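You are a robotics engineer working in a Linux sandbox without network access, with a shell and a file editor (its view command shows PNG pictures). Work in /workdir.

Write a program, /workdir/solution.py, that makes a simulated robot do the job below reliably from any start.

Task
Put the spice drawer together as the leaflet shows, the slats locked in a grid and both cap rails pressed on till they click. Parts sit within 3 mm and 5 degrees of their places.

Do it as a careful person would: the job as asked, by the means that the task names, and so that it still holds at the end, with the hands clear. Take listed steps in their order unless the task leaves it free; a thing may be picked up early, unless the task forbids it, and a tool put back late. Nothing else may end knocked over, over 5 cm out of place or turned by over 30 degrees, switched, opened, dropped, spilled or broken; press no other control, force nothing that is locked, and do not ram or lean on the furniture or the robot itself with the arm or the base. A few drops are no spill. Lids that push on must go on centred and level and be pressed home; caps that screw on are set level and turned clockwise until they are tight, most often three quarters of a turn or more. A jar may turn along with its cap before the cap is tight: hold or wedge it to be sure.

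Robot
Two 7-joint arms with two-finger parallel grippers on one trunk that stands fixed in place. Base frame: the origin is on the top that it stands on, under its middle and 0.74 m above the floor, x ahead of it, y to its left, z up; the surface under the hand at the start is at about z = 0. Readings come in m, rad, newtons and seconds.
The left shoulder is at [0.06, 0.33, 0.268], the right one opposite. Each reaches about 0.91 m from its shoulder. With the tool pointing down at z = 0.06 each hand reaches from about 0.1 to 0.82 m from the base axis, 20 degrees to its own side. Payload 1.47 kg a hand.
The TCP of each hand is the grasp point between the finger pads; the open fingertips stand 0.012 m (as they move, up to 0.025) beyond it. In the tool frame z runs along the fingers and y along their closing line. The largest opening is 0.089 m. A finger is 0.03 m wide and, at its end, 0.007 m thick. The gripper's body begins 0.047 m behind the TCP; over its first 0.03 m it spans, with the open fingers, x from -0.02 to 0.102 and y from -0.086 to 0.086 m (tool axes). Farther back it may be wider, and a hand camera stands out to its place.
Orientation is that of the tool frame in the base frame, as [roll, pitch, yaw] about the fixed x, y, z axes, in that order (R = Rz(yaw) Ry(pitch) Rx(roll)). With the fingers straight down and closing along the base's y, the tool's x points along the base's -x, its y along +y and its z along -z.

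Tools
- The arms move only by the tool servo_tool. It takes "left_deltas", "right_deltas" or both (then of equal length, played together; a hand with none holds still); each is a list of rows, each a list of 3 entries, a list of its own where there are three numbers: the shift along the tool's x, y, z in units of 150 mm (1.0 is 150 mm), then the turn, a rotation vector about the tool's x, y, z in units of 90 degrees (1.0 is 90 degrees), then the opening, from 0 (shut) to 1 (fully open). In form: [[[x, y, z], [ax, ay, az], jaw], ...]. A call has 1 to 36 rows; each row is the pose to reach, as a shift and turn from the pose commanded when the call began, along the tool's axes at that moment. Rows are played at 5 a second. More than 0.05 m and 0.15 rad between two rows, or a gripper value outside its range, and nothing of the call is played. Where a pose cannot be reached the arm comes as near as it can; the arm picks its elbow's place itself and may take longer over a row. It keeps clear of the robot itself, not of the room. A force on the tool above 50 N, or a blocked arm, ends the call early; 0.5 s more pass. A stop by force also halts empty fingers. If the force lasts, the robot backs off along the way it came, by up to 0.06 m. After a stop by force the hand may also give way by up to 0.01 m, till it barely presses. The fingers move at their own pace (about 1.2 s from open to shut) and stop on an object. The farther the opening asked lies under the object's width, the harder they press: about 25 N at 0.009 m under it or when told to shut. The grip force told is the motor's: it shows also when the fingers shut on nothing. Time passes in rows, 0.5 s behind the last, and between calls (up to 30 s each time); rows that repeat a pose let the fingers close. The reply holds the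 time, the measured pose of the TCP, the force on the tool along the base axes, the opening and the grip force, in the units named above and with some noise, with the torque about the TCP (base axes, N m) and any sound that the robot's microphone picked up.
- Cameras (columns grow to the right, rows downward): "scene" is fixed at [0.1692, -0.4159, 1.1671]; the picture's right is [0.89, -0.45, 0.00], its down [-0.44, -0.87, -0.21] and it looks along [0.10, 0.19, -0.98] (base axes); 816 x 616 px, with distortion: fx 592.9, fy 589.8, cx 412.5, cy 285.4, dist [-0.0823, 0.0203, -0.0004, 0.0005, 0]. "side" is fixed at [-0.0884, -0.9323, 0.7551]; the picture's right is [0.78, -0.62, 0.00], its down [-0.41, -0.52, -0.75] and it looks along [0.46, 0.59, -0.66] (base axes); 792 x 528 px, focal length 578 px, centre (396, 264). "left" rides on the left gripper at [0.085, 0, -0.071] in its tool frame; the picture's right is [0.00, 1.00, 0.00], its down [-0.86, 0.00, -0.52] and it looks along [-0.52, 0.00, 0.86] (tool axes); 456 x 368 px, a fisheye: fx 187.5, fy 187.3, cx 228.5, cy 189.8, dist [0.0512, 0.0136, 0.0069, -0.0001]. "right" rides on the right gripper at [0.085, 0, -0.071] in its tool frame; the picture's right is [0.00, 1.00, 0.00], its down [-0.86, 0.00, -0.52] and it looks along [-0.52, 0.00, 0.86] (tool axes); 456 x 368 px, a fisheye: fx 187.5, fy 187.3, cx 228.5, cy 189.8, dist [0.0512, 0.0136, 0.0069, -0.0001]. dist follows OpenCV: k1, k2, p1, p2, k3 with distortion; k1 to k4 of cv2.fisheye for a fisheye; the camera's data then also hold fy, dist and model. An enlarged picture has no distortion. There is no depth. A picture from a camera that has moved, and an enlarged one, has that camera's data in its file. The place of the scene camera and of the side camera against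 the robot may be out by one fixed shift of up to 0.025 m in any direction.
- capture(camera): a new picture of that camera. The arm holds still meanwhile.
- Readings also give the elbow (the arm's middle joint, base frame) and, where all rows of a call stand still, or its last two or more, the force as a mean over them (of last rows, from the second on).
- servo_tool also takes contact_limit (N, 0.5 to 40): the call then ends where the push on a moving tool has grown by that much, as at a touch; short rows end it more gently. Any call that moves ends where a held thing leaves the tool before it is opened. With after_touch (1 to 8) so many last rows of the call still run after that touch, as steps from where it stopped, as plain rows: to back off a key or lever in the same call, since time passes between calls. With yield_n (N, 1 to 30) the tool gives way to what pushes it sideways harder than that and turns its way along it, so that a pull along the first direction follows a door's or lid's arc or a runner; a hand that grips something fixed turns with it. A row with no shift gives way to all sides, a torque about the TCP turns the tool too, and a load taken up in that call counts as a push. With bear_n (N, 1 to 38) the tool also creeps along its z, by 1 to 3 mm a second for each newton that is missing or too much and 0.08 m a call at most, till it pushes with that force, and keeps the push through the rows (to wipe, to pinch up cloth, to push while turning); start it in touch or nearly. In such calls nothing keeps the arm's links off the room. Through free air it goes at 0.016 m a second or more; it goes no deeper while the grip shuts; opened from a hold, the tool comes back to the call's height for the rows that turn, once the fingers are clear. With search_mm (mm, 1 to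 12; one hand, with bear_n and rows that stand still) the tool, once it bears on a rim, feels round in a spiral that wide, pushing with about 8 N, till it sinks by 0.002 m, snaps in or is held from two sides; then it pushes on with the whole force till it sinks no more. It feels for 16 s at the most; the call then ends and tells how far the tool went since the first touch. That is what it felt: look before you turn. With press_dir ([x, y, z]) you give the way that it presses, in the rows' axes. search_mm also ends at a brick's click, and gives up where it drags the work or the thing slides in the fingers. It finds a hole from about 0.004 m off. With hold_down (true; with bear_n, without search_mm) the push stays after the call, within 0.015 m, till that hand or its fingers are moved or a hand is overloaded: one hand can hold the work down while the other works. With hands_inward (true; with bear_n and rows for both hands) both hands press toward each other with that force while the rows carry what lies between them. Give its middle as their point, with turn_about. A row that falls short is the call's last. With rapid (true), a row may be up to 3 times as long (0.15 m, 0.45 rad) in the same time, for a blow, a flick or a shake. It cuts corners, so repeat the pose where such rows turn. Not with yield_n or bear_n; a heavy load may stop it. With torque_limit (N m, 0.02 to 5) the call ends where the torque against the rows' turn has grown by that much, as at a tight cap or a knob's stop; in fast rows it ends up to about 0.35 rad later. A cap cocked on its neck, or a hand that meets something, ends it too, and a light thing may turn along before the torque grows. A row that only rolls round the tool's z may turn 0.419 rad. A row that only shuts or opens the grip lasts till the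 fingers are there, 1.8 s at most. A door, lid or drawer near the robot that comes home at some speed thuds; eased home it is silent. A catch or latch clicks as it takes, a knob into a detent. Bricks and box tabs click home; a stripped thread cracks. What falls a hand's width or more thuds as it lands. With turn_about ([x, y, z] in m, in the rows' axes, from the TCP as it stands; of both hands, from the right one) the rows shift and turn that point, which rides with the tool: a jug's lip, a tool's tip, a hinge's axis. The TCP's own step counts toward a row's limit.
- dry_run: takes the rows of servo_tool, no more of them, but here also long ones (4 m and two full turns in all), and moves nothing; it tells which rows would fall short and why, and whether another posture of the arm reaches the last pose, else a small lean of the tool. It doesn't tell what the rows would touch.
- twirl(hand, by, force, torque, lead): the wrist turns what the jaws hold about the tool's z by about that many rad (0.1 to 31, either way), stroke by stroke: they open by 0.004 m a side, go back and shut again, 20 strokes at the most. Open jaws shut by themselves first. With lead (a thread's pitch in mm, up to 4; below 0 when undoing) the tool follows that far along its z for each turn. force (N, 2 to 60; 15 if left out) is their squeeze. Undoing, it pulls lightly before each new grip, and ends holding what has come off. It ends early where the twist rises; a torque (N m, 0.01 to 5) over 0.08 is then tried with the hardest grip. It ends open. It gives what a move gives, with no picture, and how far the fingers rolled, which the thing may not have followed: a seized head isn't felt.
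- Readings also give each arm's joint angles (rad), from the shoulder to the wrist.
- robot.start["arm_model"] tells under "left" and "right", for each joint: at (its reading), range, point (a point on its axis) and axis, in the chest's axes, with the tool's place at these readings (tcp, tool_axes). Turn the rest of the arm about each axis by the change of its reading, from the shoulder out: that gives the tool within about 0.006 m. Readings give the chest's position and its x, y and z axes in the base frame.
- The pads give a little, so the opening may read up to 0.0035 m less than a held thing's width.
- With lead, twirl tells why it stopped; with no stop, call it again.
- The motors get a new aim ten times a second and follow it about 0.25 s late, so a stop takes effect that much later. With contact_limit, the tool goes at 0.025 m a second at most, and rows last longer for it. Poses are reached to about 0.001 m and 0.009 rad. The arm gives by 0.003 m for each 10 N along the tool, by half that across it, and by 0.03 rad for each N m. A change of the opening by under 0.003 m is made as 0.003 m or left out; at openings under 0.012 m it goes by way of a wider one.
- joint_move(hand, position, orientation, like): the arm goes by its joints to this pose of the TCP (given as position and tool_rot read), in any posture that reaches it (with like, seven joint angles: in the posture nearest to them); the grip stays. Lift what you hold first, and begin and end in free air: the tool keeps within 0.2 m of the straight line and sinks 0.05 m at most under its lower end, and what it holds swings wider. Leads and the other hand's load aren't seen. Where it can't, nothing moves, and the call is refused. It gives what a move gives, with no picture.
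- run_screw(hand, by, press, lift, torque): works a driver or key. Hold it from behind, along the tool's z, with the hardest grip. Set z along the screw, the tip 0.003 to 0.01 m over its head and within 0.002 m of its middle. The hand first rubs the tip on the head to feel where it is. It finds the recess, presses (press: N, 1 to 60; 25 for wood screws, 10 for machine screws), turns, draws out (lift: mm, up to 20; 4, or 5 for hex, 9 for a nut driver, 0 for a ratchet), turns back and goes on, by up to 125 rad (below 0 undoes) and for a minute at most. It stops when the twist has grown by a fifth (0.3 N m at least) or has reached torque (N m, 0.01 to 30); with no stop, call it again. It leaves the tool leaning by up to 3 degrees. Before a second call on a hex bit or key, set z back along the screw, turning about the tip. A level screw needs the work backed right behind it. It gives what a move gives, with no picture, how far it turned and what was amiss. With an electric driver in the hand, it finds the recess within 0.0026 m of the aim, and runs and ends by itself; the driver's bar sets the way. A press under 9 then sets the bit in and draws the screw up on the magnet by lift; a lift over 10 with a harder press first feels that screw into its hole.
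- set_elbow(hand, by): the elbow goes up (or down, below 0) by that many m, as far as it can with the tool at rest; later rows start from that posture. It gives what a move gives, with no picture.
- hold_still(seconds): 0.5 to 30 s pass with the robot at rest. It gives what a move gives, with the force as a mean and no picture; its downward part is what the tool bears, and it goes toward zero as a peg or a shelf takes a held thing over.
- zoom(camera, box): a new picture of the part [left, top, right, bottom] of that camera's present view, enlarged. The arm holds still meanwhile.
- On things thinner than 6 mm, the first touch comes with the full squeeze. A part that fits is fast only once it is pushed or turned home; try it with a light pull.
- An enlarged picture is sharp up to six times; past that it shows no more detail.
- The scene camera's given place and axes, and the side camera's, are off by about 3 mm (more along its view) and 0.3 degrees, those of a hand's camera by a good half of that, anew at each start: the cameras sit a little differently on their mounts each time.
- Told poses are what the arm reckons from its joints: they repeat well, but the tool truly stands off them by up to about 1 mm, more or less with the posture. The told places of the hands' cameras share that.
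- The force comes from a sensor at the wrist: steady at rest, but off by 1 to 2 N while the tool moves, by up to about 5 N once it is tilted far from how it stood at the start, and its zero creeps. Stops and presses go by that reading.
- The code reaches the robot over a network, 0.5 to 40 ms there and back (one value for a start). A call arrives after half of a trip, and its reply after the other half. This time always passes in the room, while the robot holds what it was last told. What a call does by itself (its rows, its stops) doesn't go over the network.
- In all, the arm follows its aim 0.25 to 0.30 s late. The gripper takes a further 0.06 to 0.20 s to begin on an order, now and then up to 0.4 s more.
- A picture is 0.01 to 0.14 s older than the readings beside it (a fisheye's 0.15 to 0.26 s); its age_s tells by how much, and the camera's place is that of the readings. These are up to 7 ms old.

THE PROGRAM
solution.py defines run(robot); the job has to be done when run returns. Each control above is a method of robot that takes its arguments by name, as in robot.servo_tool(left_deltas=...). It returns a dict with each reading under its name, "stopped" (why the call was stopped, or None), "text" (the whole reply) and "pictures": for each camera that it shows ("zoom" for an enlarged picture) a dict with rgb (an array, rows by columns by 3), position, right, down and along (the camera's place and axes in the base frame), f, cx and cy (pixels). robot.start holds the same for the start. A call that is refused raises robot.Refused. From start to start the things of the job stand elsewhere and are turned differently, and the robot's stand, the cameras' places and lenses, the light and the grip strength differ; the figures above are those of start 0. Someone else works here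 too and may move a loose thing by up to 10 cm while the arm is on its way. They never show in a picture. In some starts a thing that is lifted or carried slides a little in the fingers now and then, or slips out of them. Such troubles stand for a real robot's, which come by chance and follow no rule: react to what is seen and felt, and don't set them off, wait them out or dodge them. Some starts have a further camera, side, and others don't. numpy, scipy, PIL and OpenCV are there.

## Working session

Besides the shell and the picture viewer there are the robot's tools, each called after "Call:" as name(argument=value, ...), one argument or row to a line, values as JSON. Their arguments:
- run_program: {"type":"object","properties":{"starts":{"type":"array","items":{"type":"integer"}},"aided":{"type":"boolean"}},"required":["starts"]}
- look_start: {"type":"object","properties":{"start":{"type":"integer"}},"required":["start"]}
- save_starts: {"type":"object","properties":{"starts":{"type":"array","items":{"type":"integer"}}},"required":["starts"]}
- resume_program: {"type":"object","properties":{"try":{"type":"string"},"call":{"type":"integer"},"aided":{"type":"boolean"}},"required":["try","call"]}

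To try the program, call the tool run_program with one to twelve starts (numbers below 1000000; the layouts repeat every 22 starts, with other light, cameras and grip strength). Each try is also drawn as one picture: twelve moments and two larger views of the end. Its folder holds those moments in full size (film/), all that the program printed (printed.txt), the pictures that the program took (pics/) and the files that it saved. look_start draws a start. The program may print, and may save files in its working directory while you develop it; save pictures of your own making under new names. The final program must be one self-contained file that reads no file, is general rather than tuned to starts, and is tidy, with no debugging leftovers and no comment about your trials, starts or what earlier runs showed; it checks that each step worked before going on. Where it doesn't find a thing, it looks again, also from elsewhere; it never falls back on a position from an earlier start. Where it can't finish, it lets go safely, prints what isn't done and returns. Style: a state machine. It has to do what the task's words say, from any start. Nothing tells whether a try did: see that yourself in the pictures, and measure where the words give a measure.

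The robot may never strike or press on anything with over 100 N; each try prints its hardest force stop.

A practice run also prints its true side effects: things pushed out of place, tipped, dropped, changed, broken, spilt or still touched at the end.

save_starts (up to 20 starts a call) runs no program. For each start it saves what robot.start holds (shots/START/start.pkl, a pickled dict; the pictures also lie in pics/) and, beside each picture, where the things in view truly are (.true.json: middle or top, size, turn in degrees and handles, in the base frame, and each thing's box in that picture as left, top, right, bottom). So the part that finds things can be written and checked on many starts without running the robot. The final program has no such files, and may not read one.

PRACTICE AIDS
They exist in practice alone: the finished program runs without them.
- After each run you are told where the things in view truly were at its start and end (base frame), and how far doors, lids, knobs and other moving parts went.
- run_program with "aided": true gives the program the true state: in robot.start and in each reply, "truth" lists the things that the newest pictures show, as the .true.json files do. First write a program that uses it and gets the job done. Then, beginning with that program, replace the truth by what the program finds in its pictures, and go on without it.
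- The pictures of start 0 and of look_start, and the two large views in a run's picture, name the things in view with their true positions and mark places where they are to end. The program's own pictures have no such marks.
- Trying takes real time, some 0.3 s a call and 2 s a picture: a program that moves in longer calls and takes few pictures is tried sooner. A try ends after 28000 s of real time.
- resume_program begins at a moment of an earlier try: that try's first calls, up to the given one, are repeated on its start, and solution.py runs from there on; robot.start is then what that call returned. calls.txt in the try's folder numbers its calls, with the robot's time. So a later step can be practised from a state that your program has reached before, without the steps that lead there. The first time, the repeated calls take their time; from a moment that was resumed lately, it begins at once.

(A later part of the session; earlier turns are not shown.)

View /workdir/runs/056_start80/film.png

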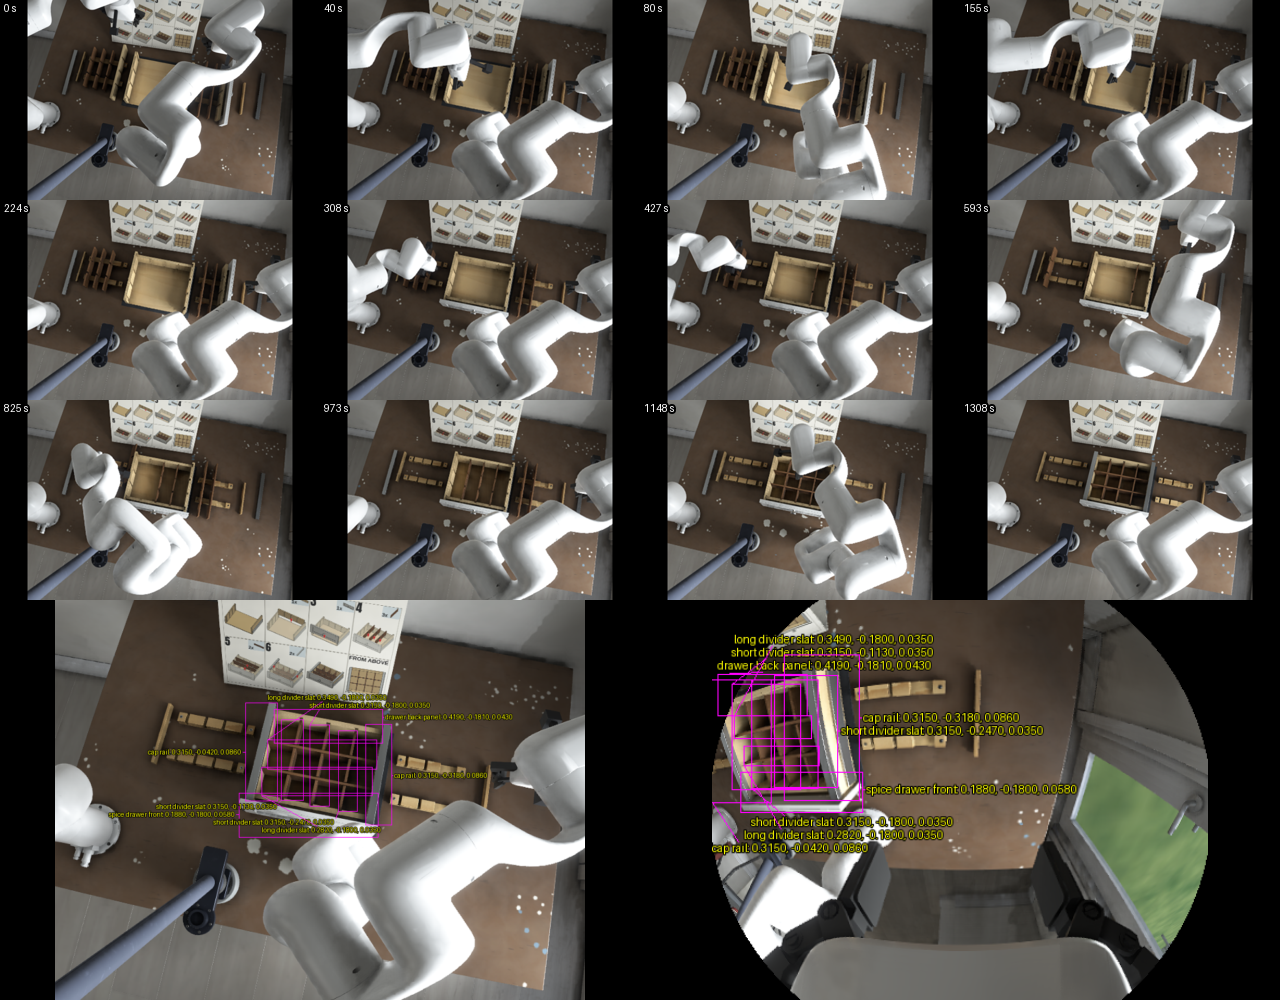

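View /workdir/v/s56_0.png

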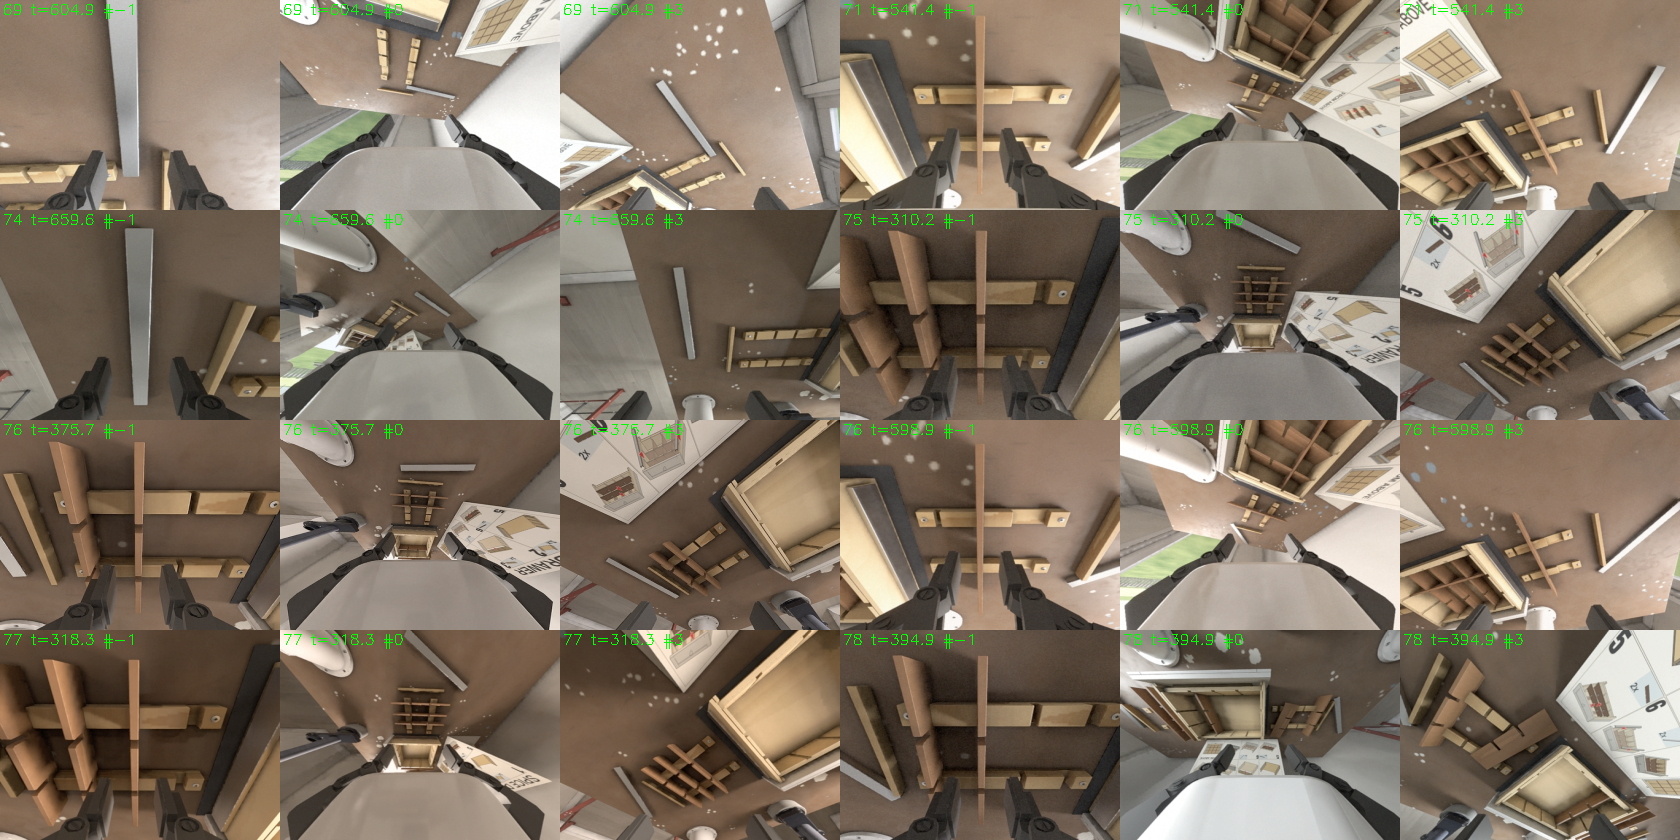

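View /workdir/v/s56_1.png

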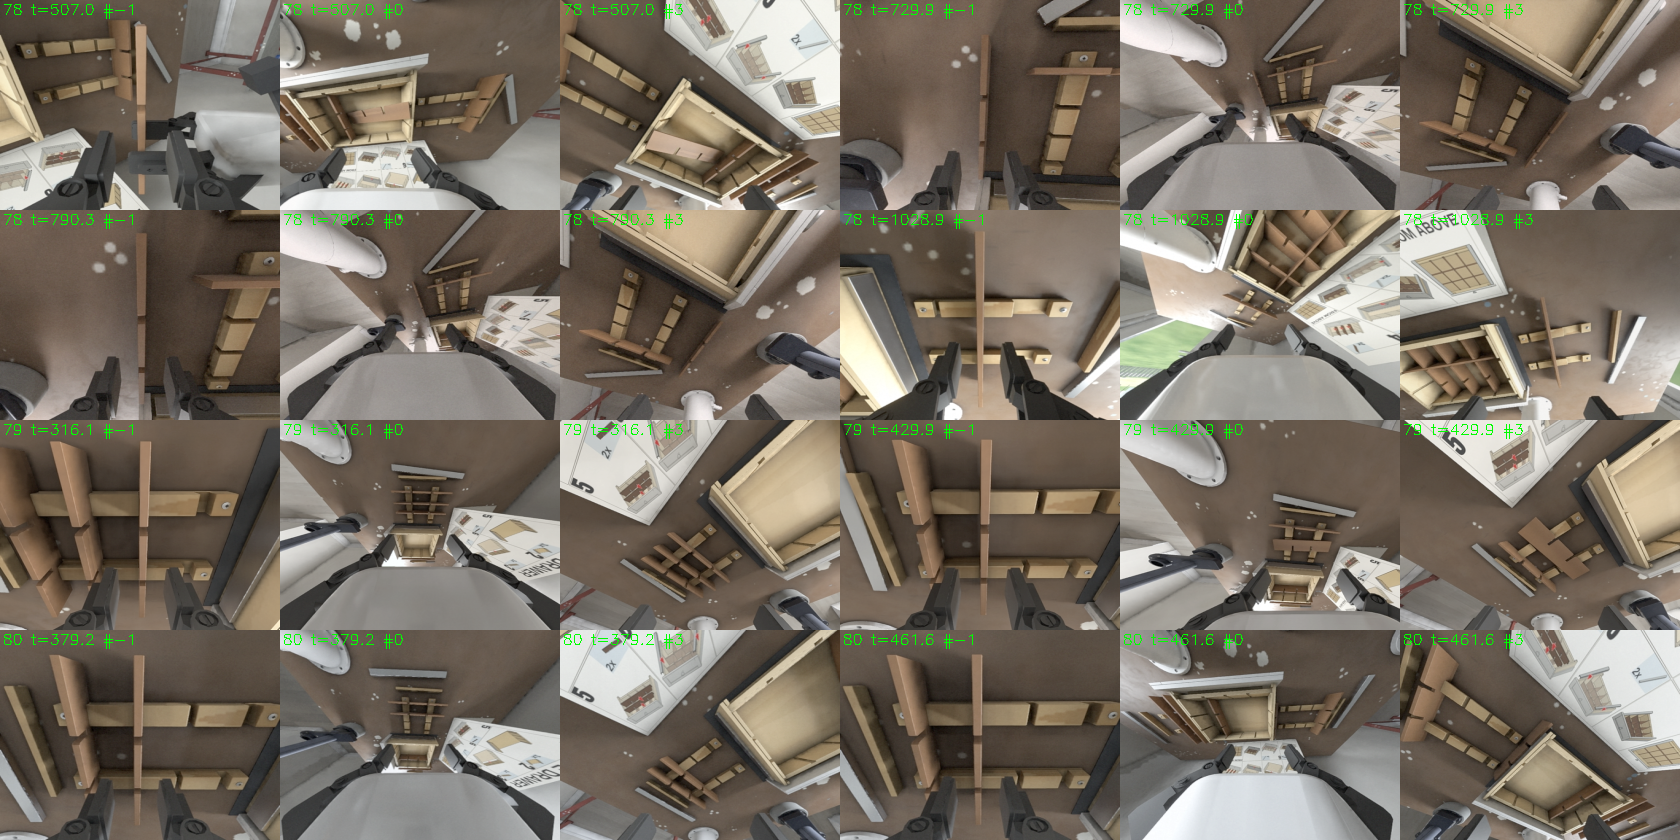

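View /workdir/v/s56_2.png

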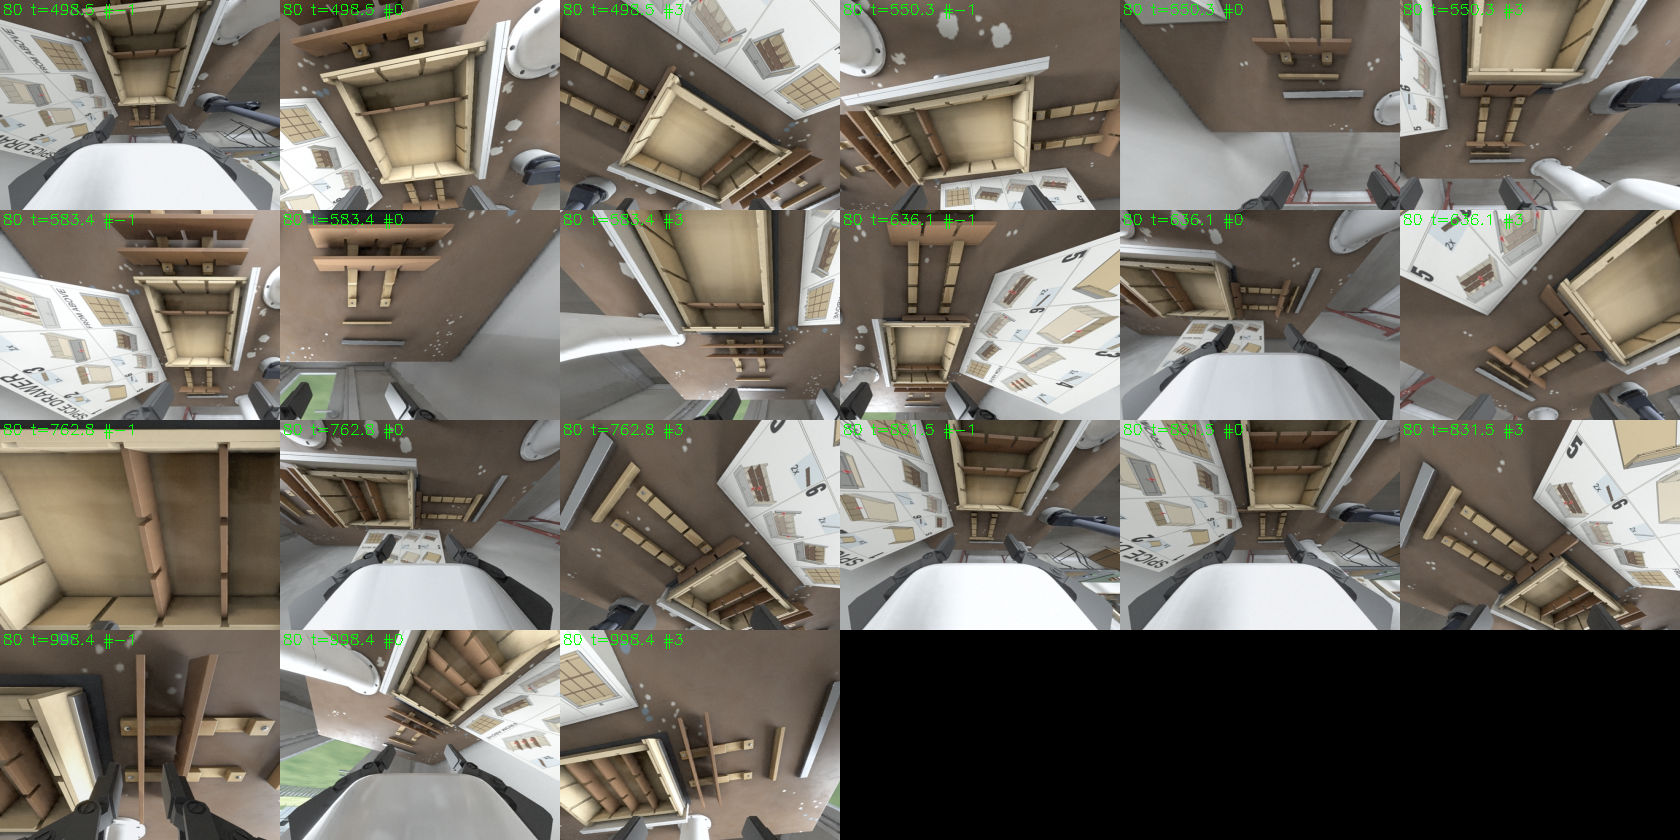

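```bash
cd /workdir && cat src/e_arm.py; sed -n 132,152p runs/056_start75/calls.txt | tr '\n' ';'; echo; sed -n 132,152p runs/056_start70/calls.txt | tr '\n' ';'; echo; sed -n 278,297p runs/056_start71/calls.txt | tr '\n' ';'; echo; sed -n 360,378p runs/056_start74/calls.txt | tr '\n' ';'; echo; sed -n 318,332p runs/056_start69/calls.txt | tr '\n' ';'
```

```text
# ---------------------------------------------------------------- the arms

HAND_DOWN = np.diag([-1.0, 1.0, -1.0, 1.0])
WRIST_OFFSET = (0.076, 0.247)  # from the TCP to the wrist's middle: aside and back
NEAREST = 0.185  # how near the hand may come to its shoulder, seen from above
FOLDED, FULL_STRETCH = 0.14, 0.638  # from the shoulder to the wrist: elbow nearly shut, and open
ROW_TURN = 0.13
CLEARANCE = 0.028  # what a move through the air keeps off things
GIVE, TWIST_GIVE = 0.3 * MM, 0.03  # how far the arm gives for each N and N m


class Dropped(Exception):
    """The held part has left the fingers."""


class Blocked(Exception):
    """A move through free air has ended before its goal."""


def hand_pose(position, yaw):
    """The tool pointing down; at yaw 0 its camera is on the side of the base's -x."""
    return pose_of(position, (0, 0, yaw)) @ HAND_DOWN


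def backed(pose, length):
    """A tool's pose drawn back along its fingers."""
    return pose @ pose_of((0, 0, -length))


def line(start, goal, step):
    """A straight path, without its start, in steps that fit into the robot's rows."""
    rows = max(distance(start, goal) / step, angle_between(start, goal) / ROW_TURN, 1)
    count = int(np.ceil(rows))
    return [blend(start, goal, (k + 1) / count) for k in range(count)]


class Arm:
    """One arm: its last readings, the pose it was last sent to (aim), its load and its camera."""

    def __init__(self, robot, name):
        self.robot, self.name = robot, name
        self.shoulder = np.array(robot.start["arm_model"][name]["point"][0][:2])
        self.height = robot.start["chest position"][2]
        self.side = np.sign(self.shoulder[1])
        self.mount, self.held, self.hold, self.clicks = np.eye(4), None, None, 0
        self.read(robot.start)
        self.aim, self.opening = self.pose, FULL_OPENING

    @property
    def hand(self):
        return Obstacle(self.pose, hand_boxes(self.width))

    @property
    def foot(self):
        return Obstacle(pose_of((*self.shoulder, 0)), PILLAR)

    @property
    def upper_arm(self):
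        bearing = self.bearing(self.pose[:3, 3])
        return Obstacle(pose_of((*self.shoulder, 0), (0, 0, bearing)), UPPER_ARM)

    @property
    def home(self):
        return hand_pose((0.28, self.shoulder[1] + 0.23 * self.side, 0.33), PI)

    def read(self, reply):
        """Takes in a reply's readings and sounds; raises Dropped if the load has gone."""
        self.pose = pose_of(reply[self.name + "_position"])
        self.pose[:3, :3] = Rotation.from_euler("xyz", reply[self.name + "_tool_rot"]).as_matrix()
        self.width = reply[self.name + "_grip_width"]
        self.load = np.r_[reply[self.name + "_contact_force"], reply[self.name + "_torque"]]
        self.stopped = reply.get("stopped") or ""
        heard = " ".join(text for text in reply.get("text", "").splitlines()
                         if text.startswith("heard"))
        self.clicks += ("snap" in heard) - ("pop" in heard)
        if self.held:
            self.held.pose = self.pose @ self.hold
            if self.width < 3 * MM or "left the tool" in self.stopped:
                self.held, self.aim = None, self.pose if self.stopped else self.aim
                raise Dropped

    def rows(self, path):
        """A path as the robot's rows; their turns run on past half a revolution."""
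        rows, last = [], np.zeros(3)
        for pose in path:
            shift, turn = step_between(self.aim, pose).reshape(2, 3)
            last = min((turn + 2 * PI * k * unit(turn) for k in (0, -1, 1)),
                       key=lambda vector: np.linalg.norm(vector - last))
            rows.append([(shift / 0.15).tolist(), (last / (PI / 2)).tolist(),
                         float(self.opening / FULL_OPENING)])
        return {self.name + "_deltas": rows}

    def play(self, path, **options):
        """Goes through the poses of a path; tells whether the tool got to its end."""
        for first in range(0, len(path), 36):
            piece, start = path[first:first + 36], self.aim
            try:
                reply = self.robot.servo_tool(**self.rows(piece), **options)
            except self.robot.Refused:
                return False
            self.aim = piece[-1]
            self.read(reply)
            if "on the row's line" in reply["text"]:
                self.aim = min(line(start, piece[-1], 0.2 * MM),
                               key=lambda pose: distance(pose, self.pose))
                return False
            allowed = 0.008 + 0.0004 * np.linalg.norm(self.load[:3])
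            if (self.stopped or angle_between(self.pose, self.aim) > 0.06
                    or distance(self.pose, self.aim) > allowed):
                self.aim = self.pose
                return False
        return True

    def go(self, path):
        """Goes through free air; raises Blocked if the tool does not get to the path's end."""
        path = [self.aim] + [self.drawn_in(pose) for pose in path + path[-1:] * 2]
        steps = [step for start, goal in zip(path, path[1:]) for step in line(start, goal, 0.045)]
        if not self.play(steps):
            raise Blocked

    def glide(self, goal, step=0.025):
        self.go(line(self.aim, goal, step))

    def feel(self, goal, force):
        """Goes slowly towards a goal; tells whether it met something on the way."""
        return not self.play(line(self.aim, goal, 0.004) + [goal] * 2, contact_limit=force)

    def grip(self, opening):
        self.opening = opening
        self.play([self.aim])
        self.play([self.aim] * 3)

    def take(self, thing, hold):
        self.held, self.hold = thing, hold
        thing.pose = self.pose @ hold

    def let_go(self, opening):
        self.held = None
        self.grip(min(opening, FULL_OPENING))

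    def eased(self, load):
        """The aim, shifted level and turned about the upright as far as a load bends the arm."""
        shift = GIVE * np.where(np.abs(load[:2]) > 1, np.clip(load[:2], -6, 6), 0)
        return self.shifted(shift, TWIST_GIVE * load[5] * (abs(load[5]) > 0.08))

    def steered(self, goal, points):
        """The aim, corrected so that points that ride with the tool come over their goals."""
        miss = (apply(goal, points) - apply(self.pose, points)).mean(axis=0)
        twist = (self.pose[:3, :3] @ turn_between(self.pose, goal))[2]
        return self.shifted(0.7 * miss[:2], 0.5 * twist)

    def shifted(self, shift, twist):
        place = self.aim[:3, 3]
        return pose_of(place + (*shift, 0), (0, 0, twist)) @ pose_of(-place) @ self.aim

    def bearing(self, position):
        offset = position[:2] - self.shoulder
        return np.arctan2(offset[1], offset[0])

    def split(self, pose):
        """A pose as the wrist's turn (0 to 2 pi, with its stops at both ends), yaw and lean."""
        _, _, z, w = Rotation.from_matrix((pose @ HAND_DOWN)[:3, :3]).as_quat()
        bearing = self.bearing(pose[:3, 3])
        wrist = (2 * np.arctan2(z, w) - bearing) % (2 * PI)
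        return wrist, bearing + wrist, turn_between(hand_pose((0, 0, 0), bearing + wrist), pose)

    def slack(self, pose):
        """How much farther the arm could stretch at a pose."""
        x, y, z = apply(inverse(pose), (*self.shoulder, self.height))
        return FULL_STRETCH - np.hypot(np.hypot(x, y) - WRIST_OFFSET[0], z + WRIST_OFFSET[1])

    def drawn_in(self, pose):
        """A pose, drawn in as far as the arm's length and the workspace's far side ask."""
        for _ in range(3):
            shift = unit(pose[:2, 3] - self.shoulder) * min(self.slack(pose), 0)
            pose = pose_of((*shift, 0)) @ pose
        return pose_of((min(FARTHEST - self.body(pose).farthest, 0), 0, 0)) @ pose

    def may_reach(self, pose, wrist_margin=0.3):
        """Whether a pose is within the arm's and the wrist's range, and off the other shoulder."""
        tool, camera, wrist = apply(pose, [(0, 0, 0), (0.11, 0, -0.1), (0, 0, -0.2)])[:, :2]
        other = self.shoulder * (1, -1)
        return (np.linalg.norm(wrist - self.shoulder) > NEAREST and self.slack(pose) > 0.005
                and np.linalg.norm(tool - other) > 0.2 and np.linalg.norm(camera - other) > 0.148
                and abs(self.split(pose)[0] - PI) < PI - wrist_margin)

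    def at_ease(self, pose):
        """Whether a pose is in reach with the wrist and the elbow well off their stops."""
        return self.may_reach(pose) and self.slack(pose) < FULL_STRETCH - FOLDED

    def kept_in_reach(self, pose):
        """The nearest pose that is in reach, and well away from both shoulders."""
        for shoulder in (self.shoulder, self.shoulder * (1, -1)):
            offset = pose[:2, 3] - shoulder
            shift = unit(offset) * max(NEAREST + 0.05 - np.linalg.norm(offset), 0)
            pose = pose_of((*shift, 0)) @ pose
        return self.drawn_in(pose)

    def polar(self, pose):
        """A pose as its radius and bearing from the shoulder, its height, yaw and lean."""
        _, yaw, lean = self.split(pose)
        radius = np.linalg.norm(pose[:2, 3] - self.shoulder)
        return np.array([radius, self.bearing(pose[:3, 3]), pose[2, 3], yaw, *lean])

    def sweep(self, start, goal, step=0.033):
        """A path that swings round the shoulder and turns the way the wrist allows."""
        first, last, path = self.polar(start), self.polar(goal), []
        change = last - first
        length = np.linalg.norm(change[:3] * (1, max(first[0], last[0]), 1))
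        turn = abs(change[3]) + np.linalg.norm(change[4:])
        count = int(np.ceil(max(length / step, turn / ROW_TURN, 1)))
        for radius, bearing, z, yaw, *lean in np.linspace(first, last, count + 1)[1:]:
            x, y = self.shoulder + radius * np.array([np.cos(bearing), np.sin(bearing)])
            path.append(hand_pose((x, y, z), yaw) @ pose_of(turn=lean))
        return path

    def body(self, pose):
        """The hand and its load, with the tool at a pose."""
        load = [(pose @ self.hold, self.held.shape.boxes)] if self.held else []
        return Solid((pose, hand_boxes(max(self.opening, self.width))), *load)

    def gaps(self, path, solid):
        """How far, up to the clearance that is wanted, the hand and its load keep off a solid."""
        return np.array([min(CLEARANCE, self.body(pose).gap(solid)) for pose in path])

    def can_reach(self, poses):
        """Whether the arm can go through these poses in turn, by a dry run."""
        path = [step for start, goal in zip([self.aim] + poses, poses)
                for step in self.sweep(start, goal)[::-6][::-1]]
        try:
            return "every row is in reach" in self.robot.dry_run(**self.rows(path[-36:]))["text"]
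        except self.robot.Refused:
            return False

    def straighten(self):
        """Brings the elbow back over the line from the shoulder to the tool."""
        bearing, wrist = self.bearing(self.aim[:3, 3]), self.split(self.aim)[0]
        like = np.array([-self.side * bearing, -0.4, 0, 2.2, 0, 1.2, self.side * (wrist - PI)])
        try:
            self.read(self.robot.joint_move(
                hand=self.name, position=self.aim[:3, 3].tolist(), like=like.tolist(),
                orientation=Rotation.from_matrix(self.aim[:3, :3]).as_euler("xyz").tolist()))
        except self.robot.Refused:
            return
        if self.stopped:
            self.aim = self.pose

    def raise_elbow(self):
        """Brings the elbow as high as it goes, away from the trunk, with the tool at rest."""
        with suppress(self.robot.Refused):
            self.read(self.robot.set_elbow(hand=self.name, by=0.2))

    def look(self, points, margin=0.012):
        """An enlarged picture that holds the points, as far as the camera sees them."""
        local = apply(inverse(self.pose @ CAMERA), points)
        off_axis = np.arctan2(np.linalg.norm(local[:, :2], axis=1), local[:, 2])
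        lens = self.robot.start["pictures"][self.name]
        radius = off_axis * np.polyval([*lens["dist"][::-1], 1], np.minimum(off_axis, 1.2) ** 2)
        pixels = (lens["cx"], lens["cy"]) + lens["f"] * radius[:, None] * unit(local[:, :2])
        size = np.array(lens["rgb"].shape[1::-1])
        pixels = np.clip(pixels, (0.14 * size[0], 0), (0.86 * size[0], 0.8 * size[1]))
        pad = lens["f"] * margin / np.linalg.norm(local, axis=1).min()
        low, high = pixels.min(axis=0) - pad, pixels.max(axis=0) + pad
        half = np.clip((high - low) / 2, 38, size / 2)
        middle = np.clip((low + high) / 2, half, size - half)
        window = np.concatenate([middle - half, middle + half]).astype(int)
        reply = self.robot.zoom(camera=self.name, box=window.tolist())
        return View(reply["pictures"]["zoom"], self)

    def look_at_load(self):
        return self.look(apply(self.pose, [(x, 0, 0) for x in (0.02, 0.12)]))
132 283.5 s servo_tool;133 285.7 s joint_move;134 285.8 s dry_run;135 293.5 s servo_tool;136 293.5 s zoom;137 294.9 s servo_tool;138 297.4 s servo_tool;139 298.7 s servo_tool;140 299.8 s servo_tool;141 300.9 s servo_tool;142 302.8 s servo_tool;143 303.9 s servo_tool;144 305.0 s servo_tool;145 307.3 s servo_tool;146 308.0 s servo_tool;147 309.1 s servo_tool;148 310.2 s servo_tool;149 314.6 s servo_tool;150 314.6 s zoom;151 317.9 s servo_tool;152 317.9 s zoom;
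132 277.6 s joint_move;133 285.2 s servo_tool;134 287.5 s joint_move;135 287.5 s dry_run;136 295.5 s servo_tool;137 295.5 s zoom;138 296.9 s servo_tool;139 299.4 s servo_tool;140 300.7 s servo_tool;141 301.9 s servo_tool;142 303.0 s servo_tool;143 304.7 s servo_tool;144 309.5 s servo_tool;145 310.8 s set_elbow;146 310.9 s zoom;147 310.9 s zoom;148 312.3 s servo_tool;149 313.7 s servo_tool;150 315.0 s servo_tool;151 316.4 s servo_tool;152 317.7 s servo_tool;
278 516.9 s zoom;279 518.4 s joint_move;280 518.5 s dry_run;281 524.5 s servo_tool;282 524.5 s zoom;283 525.8 s servo_tool;284 528.4 s servo_tool;285 529.7 s servo_tool;286 530.8 s servo_tool;287 531.9 s servo_tool;288 533.8 s servo_tool;289 534.5 s servo_tool;290 535.6 s servo_tool;291 536.8 s servo_tool;292 537.9 s servo_tool;293 539.0 s servo_tool;294 541.4 s servo_tool;295 546.3 s servo_tool;296 546.3 s zoom;297 549.7 s servo_tool;
360 637.2 s servo_tool;361 638.9 s joint_move;362 638.9 s dry_run;363 645.1 s servo_tool;364 645.1 s zoom;365 646.5 s servo_tool;366 648.6 s servo_tool;367 649.4 s servo_tool;368 650.5 s servo_tool;369 652.2 s servo_tool;370 653.3 s servo_tool;371 654.5 s servo_tool;372 656.6 s servo_tool;373 657.3 s servo_tool;374 658.4 s servo_tool;375 659.6 s servo_tool;376 664.9 s servo_tool;377 664.9 s zoom;378 668.2 s servo_tool;
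318 588.9 s servo_tool;319 588.9 s zoom;320 589.9 s joint_move;321 590.7 s dry_run;322 597.0 s servo_tool;323 597.1 s zoom;324 597.9 s servo_tool;325 599.0 s servo_tool;326 600.2 s servo_tool;327 601.4 s servo_tool;328 602.5 s servo_tool;329 604.9 s servo_tool;330 609.7 s servo_tool;331 609.7 s zoom;332 613.1 s servo_tool;
```

```bash
cd /workdir && cmp solution.py final_055.py && cat > solution.py <<'E'
def run(robot):
    print(robot.start["text"][:1500])
E
```

```text
(no output)
```

Call:
resume_program(
  try="056_start75",
  call=142,
)

```text
start 75: the program ran to its end; ended at 303 s after 0 calls; force stops 0; side effects: none; picture: runs/057_start75/film.png
truly, at the start (base frame, m): drawer back panel middle [0.33, 0.025, 0.04], turned -180.0 degrees; spice drawer front middle [0.33, -0.499, 0.055], turned 0.0 degrees; short divider slat middle [0.33, 0.078, 0.032], turned 0.0 degrees; short divider slat middle [0.33, 0.126, 0.032], turned 0.0 degrees; short divider slat middle [0.33, 0.174, 0.032], turned 0.0 degrees; long divider slat middle [0.33, -0.385, 0.032], turned 0.0 degrees; long divider slat middle [0.33, -0.433, 0.032], turned 0.0 degrees; cap rail middle [0.33, 0.326, 0.007], turned -109.0 degrees; cap rail middle [0.255, -0.63, 0.007], turned -98.0 degrees; drawer leaflet middle [0.59, -0.069, 0.133], turned -88.0 degrees; drawer frame middle [0.315, -0.18, 0.046], turned -90.0 degrees
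truly, at the end (base frame, m): drawer back panel middle [0.419, -0.181, 0.043], turned 90.0 degrees; spice drawer front middle [0.188, -0.179, 0.058], turned -90.0 degrees; short divider slat middle [0.329, 0.078, 0.032], turned 0.0 degrees; short divider slat middle [0.33, 0.126, 0.032], turned 0.0 degrees; short divider slat middle [0.33, 0.174, 0.032], turned 0.0 degrees; long divider slat middle [0.33, -0.385, 0.032], turned 0.0 degrees; long divider slat middle [0.33, -0.433, 0.032], turned 0.0 degrees; cap rail middle [0.33, 0.326, 0.007], turned -109.0 degrees; cap rail middle [0.255, -0.63, 0.007], turned -98.0 degrees; drawer frame middle [0.315, -0.18, 0.046], turned -90.0 degrees; drawer leaflet middle [0.59, -0.069, 0.133], turned -88.0 degrees
time_s: 302.8
left_position: [0.3289, 0.0771, 0.0869]
left_tool_rot: [-3.14, -0.002, -0.002]
left_contact_force: [-0.3, 0.2, -0.1]
left_mean force: [-0.34, 0.27, 0.04]
left_torque: [-0.02, -0.03, -0.02]
left_grip_width: 0.0
left_grasp_force: 21.1
left_joint angles: [-0.614, -0.405, 1.403, 2.56, 0.604, 0.749, 0.304]
left_elbow: [0.002, 0.226, 0.5411]
right_position: [0.2797, -0.5602, 0.3299]
right_tool_rot: [3.138, 0.002, 0.004]
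right_contact_force: [0.0, 0.0, 0.2]
right_mean force: [0.08, 0.08, 0.22]
right_torque: [-0.02, 0.01, 0.0]
right_grip_width: 0.0888
right_grasp_force: 0.1
right_joint angles: [-0.785, -0.548, -0.016, 2.251, -0.012, 1.436, -0.799]
right_elbow: [-0.0169, -0.254, 0.545]
left joints allow a turn about the tool's z of: [3.665, -3.142]
chest position: [-0.0001, -0.0001, 0.2682]
chest axes: [[1.0, 0.0, 0.0], [0.0, 1.0, 0.0], [0.0, 0.0, 1.0]]
stopped in row 6 (left hand): the held thing left the tool; the commanded pose is now the measured one
```

Call:
resume_program(
  try="056_start74",
  call=366,
)

```text
start 74: the program ran to its end; ended at 649 s after 0 calls; force stops 0; side effects: wd rail is still touched; picture: runs/058_start74/film.png
truly, at the start (base frame, m): drawer back panel middle [0.33, 0.025, 0.04], turned 180.0 degrees; spice drawer front middle [0.33, -0.499, 0.055], turned 0.0 degrees; short divider slat middle [0.33, 0.078, 0.032], turned 0.0 degrees; short divider slat middle [0.33, 0.126, 0.032], turned 0.0 degrees; short divider slat middle [0.33, 0.174, 0.032], turned 0.0 degrees; long divider slat middle [0.33, -0.385, 0.032], turned 0.0 degrees; long divider slat middle [0.33, -0.433, 0.032], turned 0.0 degrees; cap rail middle [0.35, 0.315, 0.007], turned 91.0 degrees; cap rail middle [0.337, -0.668, 0.007], turned -59.0 degrees; drawer leaflet middle [0.586, -0.13, 0.133], turned -91.0 degrees; drawer frame middle [0.315, -0.18, 0.046], turned -90.0 degrees
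truly, at the end (base frame, m): drawer back panel middle [0.419, -0.181, 0.043], turned 90.0 degrees; spice drawer front middle [0.189, -0.18, 0.058], turned -90.0 degrees; short divider slat middle [0.315, -0.247, 0.035], turned 0.0 degrees; short divider slat middle [0.315, -0.18, 0.035], turned 0.0 degrees; short divider slat middle [0.315, -0.113, 0.035], turned 0.0 degrees; long divider slat middle [0.349, -0.18, 0.035], turned 90.0 degrees; long divider slat middle [0.282, -0.18, 0.035], turned 90.0 degrees; cap rail middle [0.426, 0.338, 0.007], turned 91.0 degrees; cap rail middle [0.315, -0.318, 0.086], turned -90.0 degrees
time_s: 648.6
left_position: [0.3604, 0.3151, 0.037]
left_tool_rot: [3.142, 0.005, 0.026]
left_contact_force: [-0.3, -0.5, 1.2]
left_torque: [0.06, 0.0, -0.03]
left_grip_width: 0.0414
left_grasp_force: 0.0
left_joint angles: [-0.639, -0.166, 0.75, 2.841, 0.269, 0.442, -0.113]
left_elbow: [0.0731, 0.2949, 0.563]
right_position: [0.28, -0.56, 0.3298]
right_tool_rot: [3.14, -0.002, -0.004]
right_contact_force: [0.5, -0.3, -0.3]
right_torque: [0.04, 0.06, -0.01]
right_grip_width: 0.0888
right_grasp_force: 0.1
right_joint angles: [-0.785, -0.55, -0.017, 2.255, -0.009, 1.435, -0.794]
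right_elbow: [-0.017, -0.254, 0.545]
left joints allow a turn about the tool's z of: [3.142, -3.84]
chest position: [0.0001, -0.0001, 0.268]
chest axes: [[1.0, 0.0, 0.0], [0.0, 1.0, 0.0], [0.0, 0.0, 1.0]]
stopped in row 8 (left hand): the force on the tool changed by as much as was asked; the commanded pose now lies on the row's line, as far along as the tool got
```

```bash
cd /workdir && cp final_055.py solution.py
```

```text
(no output)
```

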